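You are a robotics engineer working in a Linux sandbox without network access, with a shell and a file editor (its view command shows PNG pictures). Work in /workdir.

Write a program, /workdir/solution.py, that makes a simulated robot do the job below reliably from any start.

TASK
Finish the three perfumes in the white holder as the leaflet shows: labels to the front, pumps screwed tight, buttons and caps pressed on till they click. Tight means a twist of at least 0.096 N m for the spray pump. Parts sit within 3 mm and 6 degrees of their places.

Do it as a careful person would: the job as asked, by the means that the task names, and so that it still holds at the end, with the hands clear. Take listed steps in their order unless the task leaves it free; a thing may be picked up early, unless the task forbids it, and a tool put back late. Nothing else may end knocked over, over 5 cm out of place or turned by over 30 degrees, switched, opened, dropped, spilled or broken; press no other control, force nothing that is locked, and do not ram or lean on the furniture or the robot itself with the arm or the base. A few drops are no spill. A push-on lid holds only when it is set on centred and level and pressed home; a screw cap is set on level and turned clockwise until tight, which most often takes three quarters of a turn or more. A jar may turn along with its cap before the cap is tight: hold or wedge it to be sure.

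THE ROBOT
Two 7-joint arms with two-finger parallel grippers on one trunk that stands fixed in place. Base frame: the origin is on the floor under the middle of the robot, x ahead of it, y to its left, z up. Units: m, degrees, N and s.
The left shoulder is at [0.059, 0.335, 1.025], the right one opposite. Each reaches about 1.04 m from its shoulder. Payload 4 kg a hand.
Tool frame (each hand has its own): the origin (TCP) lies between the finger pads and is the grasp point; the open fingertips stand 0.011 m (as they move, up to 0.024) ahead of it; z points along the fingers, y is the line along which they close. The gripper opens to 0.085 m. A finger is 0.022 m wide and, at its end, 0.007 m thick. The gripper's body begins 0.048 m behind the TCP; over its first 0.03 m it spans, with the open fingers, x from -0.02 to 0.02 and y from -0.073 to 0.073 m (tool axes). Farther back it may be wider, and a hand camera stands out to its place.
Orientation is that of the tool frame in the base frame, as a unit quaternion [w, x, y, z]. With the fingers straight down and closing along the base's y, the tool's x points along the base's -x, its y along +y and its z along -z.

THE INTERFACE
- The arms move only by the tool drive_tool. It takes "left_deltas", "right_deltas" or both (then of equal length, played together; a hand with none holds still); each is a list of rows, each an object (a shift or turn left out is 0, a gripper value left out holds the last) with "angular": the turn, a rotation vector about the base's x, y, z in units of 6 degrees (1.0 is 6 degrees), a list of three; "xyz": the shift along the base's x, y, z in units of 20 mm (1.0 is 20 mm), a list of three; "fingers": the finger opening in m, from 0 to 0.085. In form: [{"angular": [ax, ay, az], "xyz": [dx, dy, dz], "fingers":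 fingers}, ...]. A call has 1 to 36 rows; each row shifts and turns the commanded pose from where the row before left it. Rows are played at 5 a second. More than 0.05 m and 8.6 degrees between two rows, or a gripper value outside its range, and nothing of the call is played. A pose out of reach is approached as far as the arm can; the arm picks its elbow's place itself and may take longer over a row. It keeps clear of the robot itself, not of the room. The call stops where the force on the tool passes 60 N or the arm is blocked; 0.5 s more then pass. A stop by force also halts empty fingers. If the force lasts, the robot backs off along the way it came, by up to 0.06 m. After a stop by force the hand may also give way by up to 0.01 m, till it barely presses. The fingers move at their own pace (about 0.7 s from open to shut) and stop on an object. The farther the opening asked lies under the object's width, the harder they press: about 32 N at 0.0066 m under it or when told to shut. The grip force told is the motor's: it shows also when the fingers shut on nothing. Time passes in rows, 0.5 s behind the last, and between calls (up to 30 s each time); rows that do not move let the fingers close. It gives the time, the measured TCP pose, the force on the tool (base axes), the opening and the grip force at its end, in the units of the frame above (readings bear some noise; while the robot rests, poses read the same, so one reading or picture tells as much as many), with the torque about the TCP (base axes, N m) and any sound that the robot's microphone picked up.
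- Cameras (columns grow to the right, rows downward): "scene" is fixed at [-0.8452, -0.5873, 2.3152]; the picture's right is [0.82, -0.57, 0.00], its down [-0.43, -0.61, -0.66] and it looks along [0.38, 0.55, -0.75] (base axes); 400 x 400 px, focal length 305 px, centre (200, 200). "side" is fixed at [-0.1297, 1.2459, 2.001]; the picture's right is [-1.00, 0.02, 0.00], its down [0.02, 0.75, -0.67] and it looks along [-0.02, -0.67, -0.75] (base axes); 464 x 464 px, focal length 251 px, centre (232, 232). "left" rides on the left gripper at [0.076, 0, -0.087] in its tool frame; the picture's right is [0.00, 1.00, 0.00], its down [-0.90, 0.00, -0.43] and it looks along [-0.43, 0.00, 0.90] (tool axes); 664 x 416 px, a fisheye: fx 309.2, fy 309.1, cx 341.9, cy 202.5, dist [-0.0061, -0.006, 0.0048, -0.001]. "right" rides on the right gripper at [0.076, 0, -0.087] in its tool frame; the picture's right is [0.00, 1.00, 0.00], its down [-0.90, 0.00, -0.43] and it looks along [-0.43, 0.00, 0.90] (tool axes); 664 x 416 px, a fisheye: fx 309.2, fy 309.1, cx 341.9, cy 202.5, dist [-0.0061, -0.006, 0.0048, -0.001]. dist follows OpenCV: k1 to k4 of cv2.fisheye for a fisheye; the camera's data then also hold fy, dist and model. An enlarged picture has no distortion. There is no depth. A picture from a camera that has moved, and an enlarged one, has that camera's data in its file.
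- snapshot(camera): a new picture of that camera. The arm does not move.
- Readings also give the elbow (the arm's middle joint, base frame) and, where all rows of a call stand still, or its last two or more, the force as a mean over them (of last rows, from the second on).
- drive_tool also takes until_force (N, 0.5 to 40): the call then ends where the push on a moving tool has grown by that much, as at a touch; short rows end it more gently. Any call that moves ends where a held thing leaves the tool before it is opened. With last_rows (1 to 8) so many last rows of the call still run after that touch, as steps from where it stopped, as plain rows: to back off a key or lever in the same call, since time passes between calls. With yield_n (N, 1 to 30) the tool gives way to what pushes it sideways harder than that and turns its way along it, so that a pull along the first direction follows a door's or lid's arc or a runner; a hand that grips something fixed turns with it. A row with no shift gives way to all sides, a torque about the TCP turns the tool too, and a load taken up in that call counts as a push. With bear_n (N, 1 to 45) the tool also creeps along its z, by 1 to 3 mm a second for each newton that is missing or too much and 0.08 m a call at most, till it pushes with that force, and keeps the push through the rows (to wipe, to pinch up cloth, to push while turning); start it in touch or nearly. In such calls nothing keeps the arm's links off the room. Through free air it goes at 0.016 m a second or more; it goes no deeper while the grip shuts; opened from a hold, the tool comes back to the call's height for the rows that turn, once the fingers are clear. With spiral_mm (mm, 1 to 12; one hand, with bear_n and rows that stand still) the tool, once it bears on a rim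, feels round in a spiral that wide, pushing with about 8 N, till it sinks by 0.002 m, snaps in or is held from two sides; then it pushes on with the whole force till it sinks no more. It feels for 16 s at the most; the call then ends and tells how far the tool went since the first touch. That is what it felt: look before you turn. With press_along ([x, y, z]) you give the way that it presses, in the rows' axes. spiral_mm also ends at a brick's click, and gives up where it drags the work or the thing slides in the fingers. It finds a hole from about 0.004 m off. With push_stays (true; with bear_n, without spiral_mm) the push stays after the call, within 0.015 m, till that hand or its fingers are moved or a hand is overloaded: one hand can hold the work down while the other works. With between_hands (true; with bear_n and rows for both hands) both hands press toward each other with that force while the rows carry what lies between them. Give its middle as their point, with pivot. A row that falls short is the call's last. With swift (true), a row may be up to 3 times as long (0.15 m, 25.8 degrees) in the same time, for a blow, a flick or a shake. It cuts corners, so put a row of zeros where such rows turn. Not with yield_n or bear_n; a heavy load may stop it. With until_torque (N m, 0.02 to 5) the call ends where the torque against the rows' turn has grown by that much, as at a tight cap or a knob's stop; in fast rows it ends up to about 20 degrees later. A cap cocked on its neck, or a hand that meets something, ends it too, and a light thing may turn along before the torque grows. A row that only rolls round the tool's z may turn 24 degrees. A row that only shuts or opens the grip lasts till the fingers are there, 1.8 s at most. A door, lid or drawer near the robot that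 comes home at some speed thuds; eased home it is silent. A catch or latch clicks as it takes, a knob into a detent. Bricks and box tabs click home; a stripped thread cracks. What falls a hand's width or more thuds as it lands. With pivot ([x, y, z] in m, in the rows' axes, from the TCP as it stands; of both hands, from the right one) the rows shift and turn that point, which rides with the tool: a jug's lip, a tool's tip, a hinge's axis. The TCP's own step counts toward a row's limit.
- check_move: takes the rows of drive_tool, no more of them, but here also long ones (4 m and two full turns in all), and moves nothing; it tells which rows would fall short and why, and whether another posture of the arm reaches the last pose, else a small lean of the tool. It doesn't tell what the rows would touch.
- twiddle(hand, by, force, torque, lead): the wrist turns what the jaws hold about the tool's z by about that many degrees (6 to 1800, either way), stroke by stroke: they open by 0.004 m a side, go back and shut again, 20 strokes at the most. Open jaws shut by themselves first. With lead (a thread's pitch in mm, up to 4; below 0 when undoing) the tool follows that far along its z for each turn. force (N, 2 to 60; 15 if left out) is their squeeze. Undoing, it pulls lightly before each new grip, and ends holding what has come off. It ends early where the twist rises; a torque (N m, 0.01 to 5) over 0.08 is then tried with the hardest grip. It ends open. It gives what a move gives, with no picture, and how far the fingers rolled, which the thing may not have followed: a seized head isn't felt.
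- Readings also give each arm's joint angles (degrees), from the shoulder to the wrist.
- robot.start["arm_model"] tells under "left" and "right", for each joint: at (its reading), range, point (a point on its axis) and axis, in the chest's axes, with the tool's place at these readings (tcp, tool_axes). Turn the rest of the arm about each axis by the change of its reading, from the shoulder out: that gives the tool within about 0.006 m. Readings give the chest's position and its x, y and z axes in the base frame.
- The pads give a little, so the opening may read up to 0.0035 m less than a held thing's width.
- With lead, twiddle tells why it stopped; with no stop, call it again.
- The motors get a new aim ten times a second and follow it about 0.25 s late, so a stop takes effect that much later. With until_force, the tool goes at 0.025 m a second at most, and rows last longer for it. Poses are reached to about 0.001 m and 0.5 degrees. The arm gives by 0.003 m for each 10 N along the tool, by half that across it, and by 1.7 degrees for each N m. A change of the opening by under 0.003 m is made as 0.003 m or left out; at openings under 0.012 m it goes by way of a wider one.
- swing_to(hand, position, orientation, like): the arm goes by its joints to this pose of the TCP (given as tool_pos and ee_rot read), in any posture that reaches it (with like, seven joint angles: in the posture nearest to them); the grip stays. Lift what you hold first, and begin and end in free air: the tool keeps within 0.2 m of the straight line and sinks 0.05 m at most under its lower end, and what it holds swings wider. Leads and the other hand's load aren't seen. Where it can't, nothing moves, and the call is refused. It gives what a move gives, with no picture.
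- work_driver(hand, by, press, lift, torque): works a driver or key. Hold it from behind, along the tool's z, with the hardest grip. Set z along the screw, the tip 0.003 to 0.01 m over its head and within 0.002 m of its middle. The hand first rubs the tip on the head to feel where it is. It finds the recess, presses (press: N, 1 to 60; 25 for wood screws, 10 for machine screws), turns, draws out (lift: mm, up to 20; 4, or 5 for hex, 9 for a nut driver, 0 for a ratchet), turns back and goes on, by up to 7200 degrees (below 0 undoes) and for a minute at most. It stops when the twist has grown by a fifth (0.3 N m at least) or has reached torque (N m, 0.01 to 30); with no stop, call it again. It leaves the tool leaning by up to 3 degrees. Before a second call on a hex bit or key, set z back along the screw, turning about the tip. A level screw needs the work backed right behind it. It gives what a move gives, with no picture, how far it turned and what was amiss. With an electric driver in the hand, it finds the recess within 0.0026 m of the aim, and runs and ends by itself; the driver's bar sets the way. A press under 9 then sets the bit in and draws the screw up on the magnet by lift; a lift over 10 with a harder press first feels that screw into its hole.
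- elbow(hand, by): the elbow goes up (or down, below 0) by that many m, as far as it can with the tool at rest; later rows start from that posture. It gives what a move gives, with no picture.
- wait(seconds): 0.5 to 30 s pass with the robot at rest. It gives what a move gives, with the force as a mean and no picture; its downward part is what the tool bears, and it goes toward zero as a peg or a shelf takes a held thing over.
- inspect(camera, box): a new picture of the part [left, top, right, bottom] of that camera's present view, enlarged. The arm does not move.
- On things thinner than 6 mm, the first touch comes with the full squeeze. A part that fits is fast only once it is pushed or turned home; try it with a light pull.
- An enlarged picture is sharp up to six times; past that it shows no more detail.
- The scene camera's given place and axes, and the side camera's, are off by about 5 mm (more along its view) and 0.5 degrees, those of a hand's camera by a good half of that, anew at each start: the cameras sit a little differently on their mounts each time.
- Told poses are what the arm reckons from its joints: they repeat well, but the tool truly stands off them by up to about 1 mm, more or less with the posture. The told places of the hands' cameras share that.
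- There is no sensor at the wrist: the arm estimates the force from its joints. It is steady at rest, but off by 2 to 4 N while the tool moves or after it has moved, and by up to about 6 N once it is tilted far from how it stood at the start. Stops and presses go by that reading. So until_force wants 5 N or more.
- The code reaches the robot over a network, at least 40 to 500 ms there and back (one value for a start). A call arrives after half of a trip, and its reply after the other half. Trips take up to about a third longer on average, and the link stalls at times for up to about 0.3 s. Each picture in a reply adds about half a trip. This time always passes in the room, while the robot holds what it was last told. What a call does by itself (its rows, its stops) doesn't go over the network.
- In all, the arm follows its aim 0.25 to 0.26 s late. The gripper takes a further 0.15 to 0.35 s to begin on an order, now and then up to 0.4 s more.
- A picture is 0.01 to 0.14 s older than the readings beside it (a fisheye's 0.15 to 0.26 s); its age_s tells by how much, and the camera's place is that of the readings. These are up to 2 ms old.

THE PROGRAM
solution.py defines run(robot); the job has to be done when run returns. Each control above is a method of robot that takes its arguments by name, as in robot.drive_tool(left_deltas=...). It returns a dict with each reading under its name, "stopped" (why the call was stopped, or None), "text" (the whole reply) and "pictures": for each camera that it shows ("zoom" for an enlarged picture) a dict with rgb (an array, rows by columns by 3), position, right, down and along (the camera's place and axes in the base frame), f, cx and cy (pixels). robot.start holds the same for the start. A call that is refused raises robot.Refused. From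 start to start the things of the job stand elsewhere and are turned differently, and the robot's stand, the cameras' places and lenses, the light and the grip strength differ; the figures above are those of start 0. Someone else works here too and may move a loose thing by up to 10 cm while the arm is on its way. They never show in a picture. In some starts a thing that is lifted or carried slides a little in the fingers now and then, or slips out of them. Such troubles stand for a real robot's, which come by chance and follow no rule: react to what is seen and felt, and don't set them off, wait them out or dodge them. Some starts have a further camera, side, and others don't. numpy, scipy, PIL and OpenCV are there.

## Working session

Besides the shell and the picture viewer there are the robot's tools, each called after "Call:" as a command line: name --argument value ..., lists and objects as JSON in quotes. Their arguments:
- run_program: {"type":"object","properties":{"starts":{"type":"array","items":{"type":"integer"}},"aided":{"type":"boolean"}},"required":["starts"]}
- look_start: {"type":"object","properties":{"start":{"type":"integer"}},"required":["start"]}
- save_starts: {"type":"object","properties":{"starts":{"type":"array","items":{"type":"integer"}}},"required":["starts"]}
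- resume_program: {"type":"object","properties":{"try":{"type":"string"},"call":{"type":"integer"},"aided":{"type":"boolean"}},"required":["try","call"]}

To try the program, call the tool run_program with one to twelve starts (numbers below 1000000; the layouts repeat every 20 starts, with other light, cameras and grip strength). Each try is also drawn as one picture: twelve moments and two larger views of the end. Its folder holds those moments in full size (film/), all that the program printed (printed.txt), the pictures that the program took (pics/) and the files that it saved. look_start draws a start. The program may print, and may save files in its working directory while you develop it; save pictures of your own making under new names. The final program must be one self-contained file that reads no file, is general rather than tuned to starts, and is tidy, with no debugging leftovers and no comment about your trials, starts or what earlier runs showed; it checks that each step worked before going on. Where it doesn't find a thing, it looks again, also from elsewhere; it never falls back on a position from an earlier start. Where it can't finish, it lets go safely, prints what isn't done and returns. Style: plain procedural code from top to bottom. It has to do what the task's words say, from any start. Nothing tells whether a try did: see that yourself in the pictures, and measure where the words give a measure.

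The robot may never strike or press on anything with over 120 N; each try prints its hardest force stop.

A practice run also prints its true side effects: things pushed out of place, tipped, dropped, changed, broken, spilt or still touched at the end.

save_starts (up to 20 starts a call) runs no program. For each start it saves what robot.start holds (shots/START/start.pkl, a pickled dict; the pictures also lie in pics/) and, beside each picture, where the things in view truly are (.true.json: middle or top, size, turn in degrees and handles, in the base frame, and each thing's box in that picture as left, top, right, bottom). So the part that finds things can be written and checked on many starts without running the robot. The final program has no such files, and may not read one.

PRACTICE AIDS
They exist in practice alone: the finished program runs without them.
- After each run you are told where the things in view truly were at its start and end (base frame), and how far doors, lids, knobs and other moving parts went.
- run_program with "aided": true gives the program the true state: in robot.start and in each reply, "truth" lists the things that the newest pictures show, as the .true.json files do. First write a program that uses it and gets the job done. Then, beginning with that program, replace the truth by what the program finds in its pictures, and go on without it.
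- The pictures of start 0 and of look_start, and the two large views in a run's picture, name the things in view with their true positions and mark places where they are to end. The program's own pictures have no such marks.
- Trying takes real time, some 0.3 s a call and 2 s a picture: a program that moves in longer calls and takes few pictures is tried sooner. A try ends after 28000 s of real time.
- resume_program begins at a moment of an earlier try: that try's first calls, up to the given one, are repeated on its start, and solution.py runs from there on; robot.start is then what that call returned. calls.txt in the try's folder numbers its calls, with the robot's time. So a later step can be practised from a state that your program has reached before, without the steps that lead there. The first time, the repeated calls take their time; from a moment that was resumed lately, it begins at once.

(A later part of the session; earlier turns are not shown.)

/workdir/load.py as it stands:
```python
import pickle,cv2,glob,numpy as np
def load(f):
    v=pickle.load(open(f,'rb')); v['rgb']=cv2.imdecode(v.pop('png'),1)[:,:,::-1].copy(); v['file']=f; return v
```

View /workdir/view/a.png

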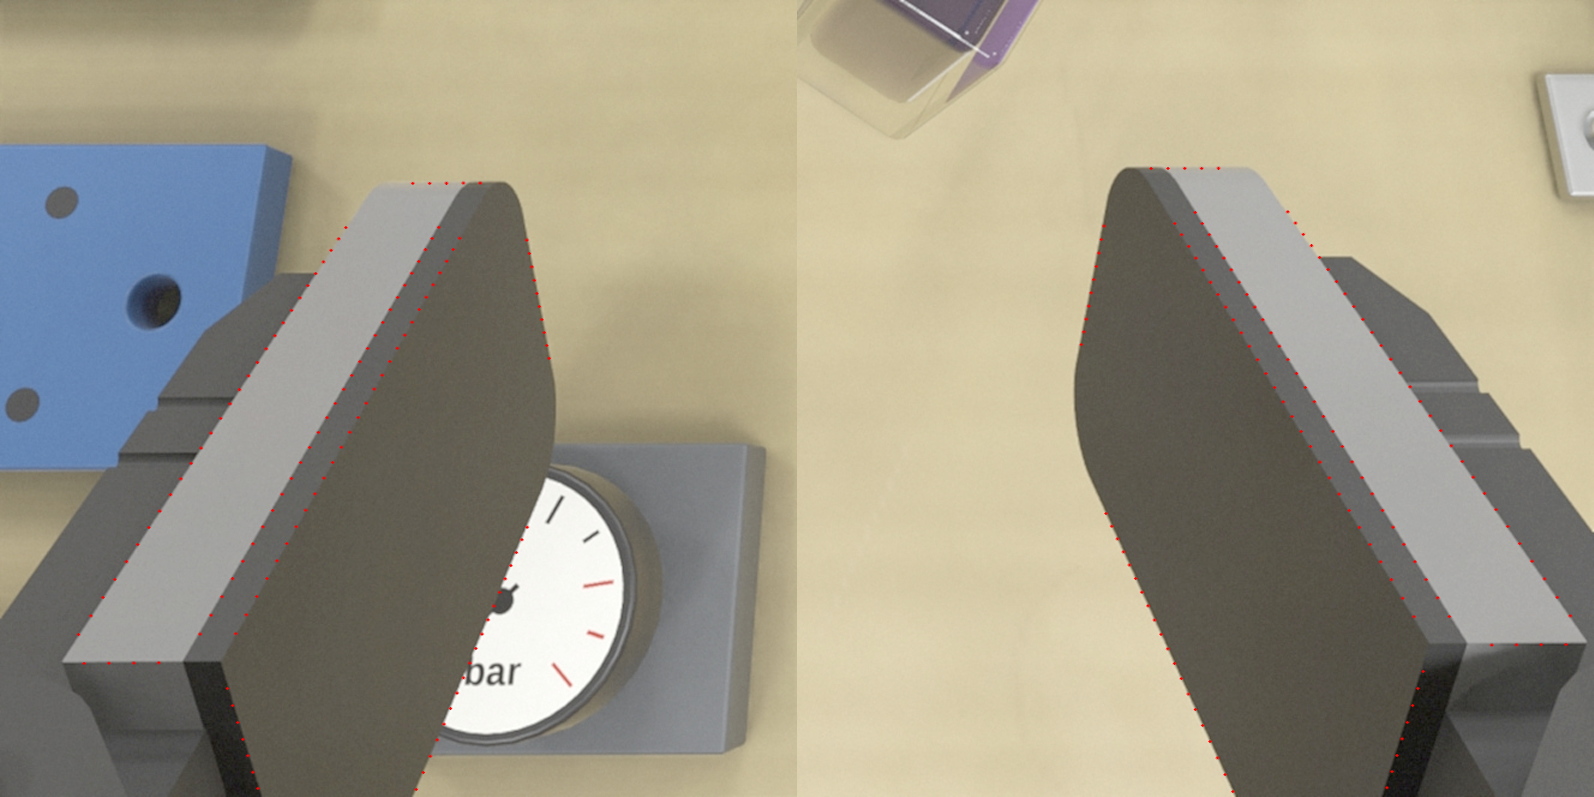

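```bash
cd /workdir && ls && cat build.sh && cat src/a_head.py src/b_motion.py src/c_camera.py
```

```text
build.sh
cal.pkl
cal.py
dev.py
devlib.py
fing.py
fing2.py
load.py
m2.py
meas.py
mont.py
pics
rect.py
runs
seg0.py
shots
solution.py
src
start0
view
vis0.py
vw.py
#!/bin/bash
# usage: build.sh x_file
cd /workdir; cat src/[a-m]_*.py src/dbg.py "$@" > solution.py
import itertools

import cv2
import numpy as np
from scipy.ndimage import map_coordinates
from scipy.spatial.transform import Rotation

HANDS = ('left', 'right')
X, Y, Z = np.eye(3)
TABLE = 0.74
TRANSIT = 0.95
WRIST = 0.3095
MM = 0.001
FAINT = 0.3
S = {}


class Trouble(Exception):
    """A step did not go as planned."""


# ---------------------------------------------------------------- geometry

def unit(v):
    return v / np.maximum(np.linalg.norm(v, axis=-1, keepdims=True), 1e-12)


def wrap(angle):
    return (angle + 180) % 360 - 180


def rot(axis, degrees=1.0):
    return Rotation.from_rotvec(np.radians(degrees) * np.asarray(axis, float)).as_matrix()


def rotvec(R):
    return np.degrees(Rotation.from_matrix(R).as_rotvec())


def pose(p=(0, 0, 0), R=np.eye(3)):
    T = np.eye(4)
    T[:3, :3], T[:3, 3] = R, p
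    return T


def moved(T, shift):
    return pose(T[:3, 3] + shift, T[:3, :3])


def at_height(T, z):
    return moved(T, (z - T[2, 3]) * Z)


def place(T, points):
    return np.asarray(points) @ T[:3, :3].T + T[:3, 3]


def hand_turn(heading, tilt=0.0, lean=0.0):
    """Tool axes: the camera's side faces `heading`, the fingers tilt toward that side and lean across it."""
    return rot(Z, heading) @ rot((lean, -tilt, 0)) @ np.diag([1.0, -1.0, -1.0])


def hand_angles(R):
    x, y, z, w = Rotation.from_matrix(R @ np.diag([1.0, -1.0, -1.0])).as_quat()
    heading = wrap(2 * np.degrees(np.arctan2(z, w)))
    lean, tilt, _ = rotvec(rot(Z, -heading) @ R @ np.diag([1.0, -1.0, -1.0]))
    return np.array([heading, -tilt, lean])


# ------------------------------------------------------------------ motion

def tool(hand):
    w, x, y, z = S['now'][hand + '_ee_rot']
    return pose(S['now'][hand + '_tool_pos'], Rotation.from_quat([x, y, z, w]).as_matrix())


def width(hand):
    return S['now'][hand + '_width']


def force(hand):
    return np.array(S['now'][hand + '_contact_force'])


def note(hand, reply, aim=None):
    """Keep a reply's readings, and the pose from which the hand's next rows start."""
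    S['now'], S['still'] = reply, False
    S['aim'][hand] = tool(hand) if aim is None or reply['stopped'] else aim
    return reply


def rows_through(start, path, step=np.inf, turn=np.inf):
    rows = []
    for T in path:
        shift, spin = T[:3, 3] - start[:3, 3], rotvec(T[:3, :3] @ start[:3, :3].T)
        n = int(max(1, np.ceil(np.linalg.norm(shift) / step), np.ceil(np.linalg.norm(spin) / turn)))
        rows += [({'xyz': list(shift / n / 0.02), 'angular': list(spin / n / 6)},
                  pose(start[:3, 3] + shift * k / n, rot(spin * k / n) @ start[:3, :3])) for k in range(1, n + 1)]
        start = T
    return rows


def drive(hand, path, step=0.04, fingers=None, **options):
    rows = rows_through(S['aim'][hand], path, step, 8.0)
    for first in range(0, len(rows), 36):
        part = rows[first:first + 36]
        deltas = [row if fingers is None else dict(row, fingers=float(fingers)) for row, _ in part]
        reply = note(hand, S['robot'].drive_tool(**{hand + '_deltas': deltas}, **options), part[-1][1])
        if reply['stopped']:
            break
    return reply


def grip(hand, opening):
    reply = S['robot'].drive_tool(**{hand + '_deltas': [{'fingers': float(opening)}]})
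    return note(hand, reply, S['aim'][hand])


def rest(hand):
    """Let the arm come to a standstill before a picture or a fine reading."""
    if not S['still']:
        note(hand, S['robot'].wait(seconds=0.7), S['aim'][hand])
        S['still'] = True
        if np.linalg.norm(S['aim'][hand][:3, 3] - tool(hand)[:3, 3]) > 0.003 and np.linalg.norm(force(hand)) < 6:
            S['aim'][hand] = tool(hand)


def settle(hand, goal, within=0.0004):
    """Take out the small error that the arm leaves at the end of a move."""
    for _ in range(3):
        rest(hand)
        miss = goal[:3, 3] - tool(hand)[:3, 3]
        if np.linalg.norm(miss) < within:
            break
        drive(hand, [moved(S['aim'][hand], miss * 0.8)])


def stretch(hand, T):
    return np.linalg.norm(T[:3, 3] - WRIST * T[:3, 2] - S['shoulder'][hand])


def in_reach(hand, T):
    return 0.29 < stretch(hand, T) < 0.727


def bearing(hand, p):
    dx, dy = (np.asarray(p) - S['shoulder'][hand])[:2]
    return np.degrees(np.arctan2(dy, dx))


def feasible(hand, path):
    rows = [row for row, _ in rows_through(S['aim'][hand], path)]
    try:
        return 'fall short' not in S['robot'].check_move(**{hand + '_deltas': rows})['text']
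    except S['robot'].Refused:
        return False


def sweep(a, b):
    """Poses between two (x, y, z, heading, tilt, lean) vectors."""
    n = int(max(1, np.ceil(np.abs(b[3:] - a[3:]).max() / 45)))
    return [pose(v[:3], hand_turn(*v[3:])) for v in np.linspace(a, b, n + 1)[1:]]


def routes(hand, start, goal, level=False):
    """Ways through free air; with `level`, what the hand holds only turns about the vertical."""
    a, b = (np.r_[T[:3, 3], hand_angles(T[:3, :3])] for T in (start, goal))
    middle = (a[:3] + b[:3]) / 2
    outward = (middle - S['shoulder'][hand]) * [1, 1, 0]
    middle -= unit(outward) * (np.linalg.norm(outward) - np.clip(np.linalg.norm(outward), 0.48, 0.56))
    middle[2] = max(middle[2], TRANSIT)
    twists = [wrap(v[3] - bearing(hand, v[:3])) + bearing(hand, v[:3]) for v in (a, b)]
    turn = twists[1] - twists[0]
    for turn in [turn, turn - 360 * np.sign(turn)][:1 + (abs(turn) > 20)]:
        b[3] = a[3] + turn
        tilts = a[4:] if level else np.zeros(2)
        first, second = np.r_[middle, a[3], tilts], np.r_[middle, b[3], tilts]
        ways = [sweep(a, b), sweep(a, first) + sweep(first, second) + sweep(second, b)]
        for way in ways[::1 if abs(turn) < 100 else -1]:
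            if all(0.26 < stretch(hand, T) < 0.731 for T in way):
                yield way


def travel(hand, goal, then=(), level=False, fingers=None):
    """Go through free air to `goal`, in a posture from which the poses `then` can be reached."""
    for way in routes(hand, S['aim'][hand], goal, level):
        if feasible(hand, way + list(then)):
            if drive(hand, way, fingers=fingers)['stopped']:
                raise Trouble('a move was stopped: %s' % S['now']['stopped'])
            return True
    return False


# ----------------------------------------------------------------- cameras

def camera_pose(picture):
    return pose(picture['position'], np.column_stack([picture[k] for k in ('right', 'down', 'along')]))


def corrected(hand, picture):
    """A picture with its camera's pose put right by the hand's calibration."""
    return dict(picture, T=camera_pose(picture) @ S['fix'][hand])


def project(view, points):
    x, y, z = np.moveaxis((np.asarray(points) - view['T'][:3, 3]) @ view['T'][:3, :3], -1, 0)
    if view.get('model') == 'fisheye':
        r = np.maximum(np.hypot(x, y), 1e-9)
        angle = np.arctan2(r, z)
        scale = angle * (1 + sum(k * angle ** (2 * n + 2) for n, k in enumerate(view['dist']))) / r
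    else:
        scale = 1 / np.maximum(z, 1e-3)
    return np.stack([view['f'] * x * scale + view['cx'], view.get('fy', view['f']) * y * scale + view['cy']], -1) - 0.5


def cast(view, pixels, z):
    """Where the rays through pixels of an enlarged picture meet the height z."""
    flat = (np.asarray(pixels, float) + 0.5 - [view['cx'], view['cy']]) / view['f']
    rays = np.concatenate([flat, np.ones_like(flat[..., :1])], -1) @ view['T'][:3, :3].T
    return view['T'][:3, 3] + rays * (z - view['T'][2, 3]) / np.minimum(rays[..., 2:], -1e-3)


def zoom(hand, centre, size):
    """An enlarged picture of about `size` metres round a point."""
    rest(hand)
    lens = S['robot'].start['pictures'][hand]
    view = dict(lens, T=tool(hand) @ S['mount'][hand] @ S['fix'][hand])
    half = lens['f'] * np.arctan(size / 2 / np.linalg.norm(centre - view['T'][:3, 3]))
    limits = np.array(lens['rgb'].shape[1::-1])
    middle = np.clip(project(view, centre), 10, limits - 10)
    box = np.r_[np.maximum(middle - half, 0), np.minimum(middle + half, limits)]
    reply = S['robot'].inspect(camera=hand, box=[int(round(v)) for v in box])
    return dict(corrected(hand, reply['pictures']['zoom']), hand=hand, tool=tool(hand), width=width(hand))


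def begin(robot):
    S.clear()
    S.update(robot=robot, now=robot.start, still=True, aim={}, shoulder={}, mount={}, fix={})
    for hand in HANDS:
        S['aim'][hand] = tool(hand)
        S['shoulder'][hand] = np.add(robot.start['arm_model'][hand]['point'][1], robot.start['chest position'])
        S['mount'][hand] = np.linalg.inv(tool(hand)) @ camera_pose(robot.start['pictures'][hand])
        S['fix'][hand] = np.eye(4)
```

```bash
cd /workdir && cat src/d_shapes.py src/e_fit.py src/dbg.py dev.py fing.py
```

```text
# ------------------------------------------------------------------ shapes
# Sizes in mm. A part's frame has its origin in the middle of its foot (a pump's: of its flange), z up its axis
# and a label toward -x. The frames of the holder and the pump rest lie in their tops.

def frame(x, y, z):
    """The closed outline of a rectangle; one of x, y and z is a number, the others are ranges."""
    flat = [np.isscalar(v) for v in (x, y, z)].index(True)
    a, b = [v for k, v in enumerate((x, y, z)) if k != flat]
    return np.insert(np.array([(a[i], b[j]) for i, j in ((0, 0), (1, 0), (1, 1), (0, 1), (0, 0))], float), flat, (x, y, z)[flat], 1)


def circle(x, y, z, r):
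    turn = np.linspace(0, 2 * np.pi, 17)
    return np.column_stack([x + r * np.cos(turn), y + r * np.sin(turn), z + 0 * turn])


def shape(lines=(), rings=(), walls=(), drums=(), boxes=(), glass=()):
    """Straight edges, rings (r, z), round walls (r, z, r, z), solid drums (r, z, z), solid and clear boxes."""
    return dict(lines=[np.array(line) * MM for line in lines], rings=np.reshape(rings, (-1, 2)) * MM,
                walls=np.reshape(walls, (-1, 4)) * MM, drums=np.reshape(drums, (-1, 3)) * MM,
                boxes=np.reshape(boxes, (-1, 3, 2)) * MM, glass=np.reshape(glass, (-1, 3, 2)) * MM, edges={})


COLLAR = dict(rings=[(15, 0), (15, 1.2), (11.1, 15), (10, 16), (7, 20), (2, 28)],
              walls=[(11.1, 1.2, 11.1, 15), (7, 16, 7, 20), (2, 20, 2, 28)],
              drums=[(15, 0, 1.2), (11.1, 0, 15), (10, 15, 16), (7, 16, 20), (2, 20, 28)])
SHAPES = {
    'holder': shape([frame((-36, 36), (-125, 125), 0)] + [frame((-16, 16), (y - 24, y + 24), 0) for y in (-80, 0, 80)],
                    boxes=[((-36, 36), (-125, 125), (-25, 0)), ((-12, 12), (-148, 148), (-25, -14))]),
    'rest': shape([frame((-25, 25), (-85, 85), 0)], boxes=[((-25, 25), (-85, 85), (-60, 0))]),
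    'bottle': shape([frame((-11, 11), (-19, 19), 55), frame(-15, (-18, 18), (21.5, 54.3))],
                    rings=[(7.25, 80), (4.75, 80)], walls=[(7.25, 67, 7.25, 80)], drums=[(7.25, 66, 80)],
                    boxes=[((-11, 11), (-19, 19), (8, 55)), ((-15, -14.6), (-18, 18), (21.5, 54.3))],
                    glass=[((-15, 15), (-23, 23), (0, 66))]),
    'collar': shape(**COLLAR),
    'pump': shape(rings=COLLAR['rings'] + [(1.5, -54), (7.5, 0)],
                  walls=COLLAR['walls'] + [(1.5, -54, 1.5, -14), (1.5, -14, 3.5, -8), (3.5, -8, 3.5, 0)],
                  drums=COLLAR['drums'] + [(1.5, -54, -11), (3.5, -11, 0)]),
    'button': shape(rings=[(3.4, 0), (6.5, 0), (6.5, 15), (5.5, 16)], walls=[(6.5, 0, 6.5, 15)],
                    drums=[(6.5, 0, 15), (5.5, 15, 16)]),
    'cap': shape(rings=[(12.5, 0), (16, 0), (16.2, 2), (16.2, 6), (16, 44), (14, 46)], walls=[(16, 6, 16, 44)],
                 drums=[(16, 0, 44), (14, 44, 46)]),
}


def fingertip(opening):
    """How far the fingertips stand ahead of the TCP."""
    return 0.0105 + 0.05715 * (np.sqrt(1 - (0.655 - (0.085 - opening) / 0.1143) ** 2) - 0.756)


def gripper(opening):
    """The shape of a hand and its wrist in the tool frame, with the edges of the pads that its camera sees."""
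    y, tip = opening / 2 / MM, fingertip(opening) / MM
    boxes = [((-20, 20), (-75, 75), (-100, -50)), ((-56, 100), (-16, 16), (-125, -95)),
             ((-47, 47), (-47, 47), (-330, -100)), ((0, 85), (-45, 45), (-200, -137))]
    lines = []
    for side in (-1, 1):
        boxes += [((-x, x), sorted((side * (y + a), side * (y + b))), (tip - c, tip - d))
                  for x, a, b, c, d in ((11, 0, 7.5, 37.5, 0), (7.5, 7.5, 14, 42, 6.5), (18, 0, 33, 60, 38))]
        lines += [[(x, side * (y + dy), tip - dz) for x, dy, dz in line] for line in PAD_EDGES]
    return shape(lines, boxes=boxes)


PAD_EDGES = ([(11, 1.3, 6), (11, 1.3, 37.5), (11, 7.3, 37.5), (11, 7.3, 6)], [(-6, 0, 0), (6, 0, 0)],
             [(-11, 0, 6), (-11, 0, 37.5)], [(9.5, 1.3, 1.5), (9.5, 6.5, 1.5)])


def along(line, spacing):
    """Evenly spaced points on the pieces of a line, and the way it runs at each."""
    pieces = [(a, b, max(1, round(np.linalg.norm(b - a) / spacing))) for a, b in zip(line, line[1:])]
    return np.vstack([np.hstack([a + np.outer((np.arange(n) + 0.5) / n, b - a), np.tile(unit(b - a), (n, 1))])
                      for a, b, n in pieces])


def edges(form, eye, spacing):
    """Points on a shape's edges, and on the outline of its round walls as seen from `eye`, with their directions."""
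    if spacing not in form['edges']:
        sharp = [along(line, spacing) for line in form['lines']]
        for r, z in form['rings']:
            turn = np.linspace(0, 2 * np.pi, max(8, round(2 * np.pi * r / spacing)), endpoint=False)
            sharp.append(np.column_stack([r * np.cos(turn), r * np.sin(turn), z + 0 * turn, -np.sin(turn), np.cos(turn), 0 * turn]))
        walls = [along(wall.reshape(2, 2), spacing) for wall in form['walls']]
        form['edges'][spacing] = np.vstack(sharp), np.vstack(walls + [np.zeros((0, 4))])
    sharp, walls = form['edges'][spacing]
    cosine = (walls[:, 0] + walls[:, 2] / walls[:, 3] * (eye[2] - walls[:, 1])) / max(np.hypot(*eye[:2]), 1e-6)
    r, z, dr, dz = np.tile(walls[abs(cosine) < 1], (2, 1)).T
    turn = np.arctan2(eye[1], eye[0]) + np.outer((1, -1), np.arccos(cosine[abs(cosine) < 1])).ravel()
    c, s = np.cos(turn), np.sin(turn)
    return np.hsplit(np.vstack([sharp, np.column_stack([r * c, r * s, z, dr * c, dr * s, dz])]), 2)


def hidden(form, points, eye, grow=-0.00015):
    """Which points the shape's solids hide from `eye`; all in the shape's frame."""
    p, d = points[:, None], (eye - points)[:, None] + 1e-12
    near, far = np.sort((form['boxes'] + [-grow, grow] - p[..., None]) / d[..., None], -1).transpose(3, 0, 1, 2)
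    blocked = (np.maximum(near.max(-1), 0) < np.minimum(far.min(-1), 1)).any(1)
    a, b = (d[..., :2] ** 2).sum(-1), (p[..., :2] * d[..., :2]).sum(-1)
    root = np.sqrt(np.maximum(b * b - a * ((p[..., :2] ** 2).sum(-1) - (form['drums'][:, 0] + grow) ** 2), 0))
    near, far = np.sort((form['drums'][:, 1:] + [-grow, grow] - p[..., 2:]) / d[..., 2:], -1).transpose(2, 0, 1)
    return blocked | (np.maximum(np.maximum(near, (-b - root) / a), 0) < np.minimum(far, (-b + root) / a)).any(1)


def corners(form):
    """For each solid of a shape, points that span it."""
    turn = np.linspace(0, 2 * np.pi, 16, endpoint=False)
    return ([np.array(list(itertools.product(*box))) for box in (*form['boxes'], *form['glass'])]
            + [np.array([(r * np.cos(a), r * np.sin(a), z) for a in turn for z in ends]) for r, *ends in form['drums']])


# ------------------------------------------------- fitting shapes to pictures

def eye_in(view, T):
    return (view['T'][:3, 3] - T[:3, 3]) @ T[:3, :3]


def pixel_size(view, point):
    return (point - view['T'][:3, 3]) @ view['T'][:3, 2] / view['f']


def outline(view, form, T, spacing):
    """A shape's visible edge points, their pixels and the directions across the edges in the picture."""
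    eye = eye_in(view, T)
    points, ways = edges(form, eye, spacing)
    seen = ~hidden(form, points, eye)
    points, ways = place(T, points[seen]), ways[seen] @ T[:3, :3].T
    for other, where in view['covers']:
        seen = ~hidden(other, (points - where[:3, 3]) @ where[:3, :3], eye_in(view, where), 0.0003)
        points, ways = points[seen], ways[seen]
    pixels = project(view, points)
    run = (project(view, points + 1e-4 * ways) - pixels) * pixel_size(view, points)[:, None] / 1e-4
    seen = (np.linalg.norm(run, axis=1) > 0.3) & (abs(pixels - np.array(view['rgb'].shape[1::-1]) / 2) < np.array(view['rgb'].shape[1::-1]) / 2 - 4).all(1)
    return points[seen], pixels[seen], unit(run[seen, ::-1]) * [1, -1]


def tones(view, blur=1.0):
    """Log brightness, red over green and green over blue."""
    logs = np.log(cv2.GaussianBlur(view['rgb'].astype(np.float32), (0, 0), blur) + 12)
    return logs @ np.array([[1 / 3, 1, 0], [1 / 3, -1, 1], [1 / 3, 0, -1]], np.float32)


def edge_maps(view, blur):
    """How clear an edge there is at each pixel, from 0 to 1, for eight directions."""
    if blur not in view['maps']:
        dy, dx = np.gradient(tones(view, blur) * np.float32([1, 1.5, 1]) * blur, axis=(0, 1))
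        across = np.array([np.linalg.norm(np.cos(a) * dx + np.sin(a) * dy, axis=-1) for a in np.arange(8) * np.pi / 8])
        clear = np.maximum(across - np.roll(across, 4, 0), 0)
        view['maps'][blur] = (clear ** 2 / (clear ** 2 + (0.025 + 2 * np.median(across)) ** 2)).astype(np.float32), np.dstack([dx, dy])
    return view['maps'][blur]


def direction(normals):
    return np.round(np.arctan2(normals[:, 1], normals[:, 0]) / np.pi * 8).astype(int) % 8


def search(view, form, poses, shifts, grain):
    """Slide a shape from each pose by the shifts; gives each pose's best fit as (weight of evidence, pose)."""
    size = pixel_size(view, poses[0][:3, 3])
    maps = edge_maps(view, max(1.0, round(grain / size / 2)))[0]
    found = []
    for T in poses:
        _, pixels, normals = outline(view, form, T, 2 * grain)
        slide = project(view, T[:3, 3] + shifts) - project(view, T[:3, 3])
        u, v = np.clip(np.round(pixels + slide[:, None]), 0, np.array(maps.shape[:0:-1]) - 1).astype(int).transpose(2, 0, 1)
        weight = (maps[direction(normals), v, u] - FAINT).sum(1) * 2 * grain
        found.append((weight.max(), moved(T, shifts[weight.argmax()])))
    return sorted(found, key=lambda item: -item[0])


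def nearest_edges(view, points, pixels, normals, reach):
    """How far across the outline the picture's edge lies at each point (m), and how clear it is."""
    size = pixel_size(view, points)
    blur = 1.0 if reach < 6 * size.mean() else 2.0
    maps, slopes = edge_maps(view, blur)
    steps = np.arange(-np.ceil(reach / size.mean()) - 1, np.ceil(reach / size.mean()) + 1.1, 0.5)
    u, v = (pixels[:, None] + steps[:, None] * normals[:, None]).astype(np.float32).transpose(2, 0, 1)
    dx, dy = (cv2.remap(slopes[..., k:k + 3], u, v, cv2.INTER_LINEAR) for k in (0, 3))
    steep = np.linalg.norm(dx * normals[:, None, :1] + dy * normals[:, None, 1:], axis=-1)
    clear = map_coordinates(maps, [direction(normals)[:, None] + 0 * u, v, u], order=1)
    peak = (steep >= np.roll(steep, 1, 1)) & (steep > np.roll(steep, -1, 1)) & (abs(steps) < steps[-1] - 0.4)
    merit = peak * clear * np.exp(-0.5 * (steps * size[:, None] / reach) ** 2)
    n, k = np.arange(len(pixels)), np.clip((merit * steep ** 0.3).argmax(1), 1, len(steps) - 2)
    a, b, c = steep[n, k - 1], steep[n, k], steep[n, k + 1]
    return (steps[k] + 0.5 * np.clip((a - c) / (2 * (a - 2 * b + c) - 1e-9), -0.5, 0.5)) * size, merit[n, k]


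def nudged(T, axes, change):
    return axes @ pose(change[:3] * MM, rot(change[3:])) @ np.linalg.inv(axes) @ T


def refine(views, form, T, axes, slack, reach):
    """Draw a shape onto the edges in the pictures. It may shift along and turn about `axes` by about `slack` (mm, degrees).

    Gives the pose, the mean clearness of its edges and their weight of evidence."""
    slack, change = np.array(slack, float), np.zeros(6)
    finest = max(0.0003, 0.8 * min(pixel_size(view, T[:3, 3]) for view in views))
    for reach in np.r_[np.geomspace(max(reach, finest), finest, 5), finest]:
        rows = []
        for view in views:
            points, pixels, normals = outline(view, form, nudged(T, axes, change), 0.001)
            if len(points):
                slopes = [((project(view, place(nudged(np.eye(4), axes, 0.01 * step), points)) - pixels) * normals).sum(1)
                          * pixel_size(view, points) / 0.01 for step in np.eye(6)]
                rows.append(np.column_stack([*slopes, *nearest_edges(view, points, pixels, normals, reach)]))
        if not rows:
            return T, 0.0, 0.0
        rows = np.vstack(rows)
        slopes, offsets, clear, step = rows[:, :6] * slack, rows[:, 6], rows[:, 7], np.zeros(6)
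        for _ in range(4):
            weight = clear / (1 + ((offsets - slopes @ step) / (0.4 * reach)) ** 2) / (2 * finest) ** 2
            step = np.linalg.solve(slopes.T * weight @ slopes + np.eye(6), slopes.T * weight @ offsets - change / (slack + 1e-9))
        change = change + step * slack
    return nudged(T, axes, change), clear.mean(), (clear - FAINT).sum() * 0.001

import pickle, time
LOG = open('log.txt', 'w')
def log(*a):
    print(*[np.round(x, 4).tolist() if isinstance(x, np.ndarray) else (round(x, 4) if isinstance(x, float) else x) for x in a], file=LOG, flush=True)
_zoom = zoom
CNT = [0]
def zoom(hand, centre, size):
    v = _zoom(hand, centre, size)
    CNT[0] += 1
    w = {k: x for k, x in v.items() if k != 'rgb'}
    w['png'] = cv2.imencode('.jpg', v['rgb'][:, :, ::-1], [1, 97, cv2.IMWRITE_JPEG_SAMPLING_FACTOR, cv2.IMWRITE_JPEG_SAMPLING_FACTOR_444])[1]
    w['centre'] = centre; w['truth'] = S['now'].get('truth'); w['tag'] = S.get('tag')
    pickle.dump(w, open('v%03d.pkl' % CNT[0], 'wb'))
    log('  zoom', CNT[0], hand, S.get('tag'))
    return v
_note = note
def note(hand, reply, aim=None):
    r = _note(hand, reply, aim)
    extra = {k: v for k, v in reply.items() if not k.startswith(('left_', 'right_', 'chest', 'left joints', 'right joints', 'stopped in')) and k not in ('t', 'text', 'pictures', 'truth', 'stopped')}
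    log('   ', hand[0], reply['t'], tool(hand)[:3, 3], np.round(hand_angles(tool(hand)[:3, :3]), 1), 'err', None if aim is None else np.round(1000 * (tool(hand) - aim)[:3, 3], 1), 'F', force(hand), 'M', reply[hand + '_ft_torque'], 'w', width(hand), reply['stopped'] or '', extra or '')
    return r
_feasible = feasible
def feasible(hand, path):
    rows = [row for row, _ in rows_through(S['aim'][hand], path)]
    try:
        t = S['robot'].check_move(**{hand + '_deltas': rows})['text']
    except S['robot'].Refused as e:
        log('    refused', e); return False
    if 'fall short' in t: log('    check', len(rows), t[:150])
    return 'fall short' not in t
import sys,glob,os
for f in sorted(glob.glob('/workdir/src/[a-m]_*.py')): exec(compile(open(f).read(),f,'exec'),globals())
from load import load
from mont import mont
import pickle
def prep(v,fix=None,covers=True):
    v=dict(v,maps={},covers=[(gripper(v['width']),v['tool'])] if covers else [])
    if fix is not None: v['T']=v['T']@fix
    return v
def draw(v,items,scale=1,gamma=1.0):
    im=cv2.resize((255*(v['rgb'][:,:,::-1]/255)**gamma).astype(np.uint8),None,fx=scale,fy=scale,interpolation=cv2.INTER_CUBIC)
    for it in items:
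        form,T=it[:2]; col=it[2] if len(it)>2 else (0,0,255)
        _,px,_=outline(v,form,T,0.001 if pixel_size(v,T[:3,3])<0.0004*scale else 0.002)
        for u,w in (px+0.5)*scale-0.5: cv2.circle(im,(int(round(u*8)),int(round(w*8))),7,col,-1,cv2.LINE_AA,3)
    return im
from dev import *
CAL=pickle.load(open('cal.pkl','rb'))
def calibrate(v):
    form=gripper(v['width'])
    g=np.arange(-0.006,0.0061,0.0005); C=v['T']
    shifts=np.array([a*C[:3,0]+b*C[:3,1] for a in g for b in g])
    best=search(v,form,[moved(v['tool'],d*C[:3,2]) for d in np.arange(-0.012,0.0121,0.002)],shifts,0.0006)[0][1]
    T,cl,ev=refine([v],form,best,C,(4,4,6,0.35,0.35,0.35),0.0015)
    return T,cl,np.linalg.inv(C)@v['tool']@np.linalg.inv(T)@C
if __name__=='__main__':
  ims=[]
  for s in (9,10,16,8,2,5,13,0):
    vs=[load(f) for f in sorted(glob.glob(f'runs/008_start{s}/v*.pkl'))]
    vs=[v for v in vs if v['tag']=='finger']
    for v in vs[::3]:
        v=prep(v,covers=False)
        T,cl,F=calibrate(v)
        x=CAL.get((s,v['hand']))
        e=''
        if x is not None:
            Fc=pose(x[:3],rot(x[3:6])); Tt=np.linalg.inv(v['tool'])@v['T']@Fc@np.linalg.inv(v['T'])@T
            e='dots %s %s  tool seen at %s %s'%(np.round(x[:3]*1000,1),np.round(x[3:6],2),np.round(Tt[:3,3]*1000,2),np.round(rotvec(Tt[:3,:3]),2))
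        print(s,v['hand'][0],round(cl,2),np.round(F[:3,3]*1000,1),np.round(rotvec(F[:3,:3]),2),e)
        if len(ims)<2: ims.append(draw(v,[(gripper(v['width']),T)],2.5,0.7)[500:1250])
  cv2.imwrite('view/a.png',np.vstack(ims))
```

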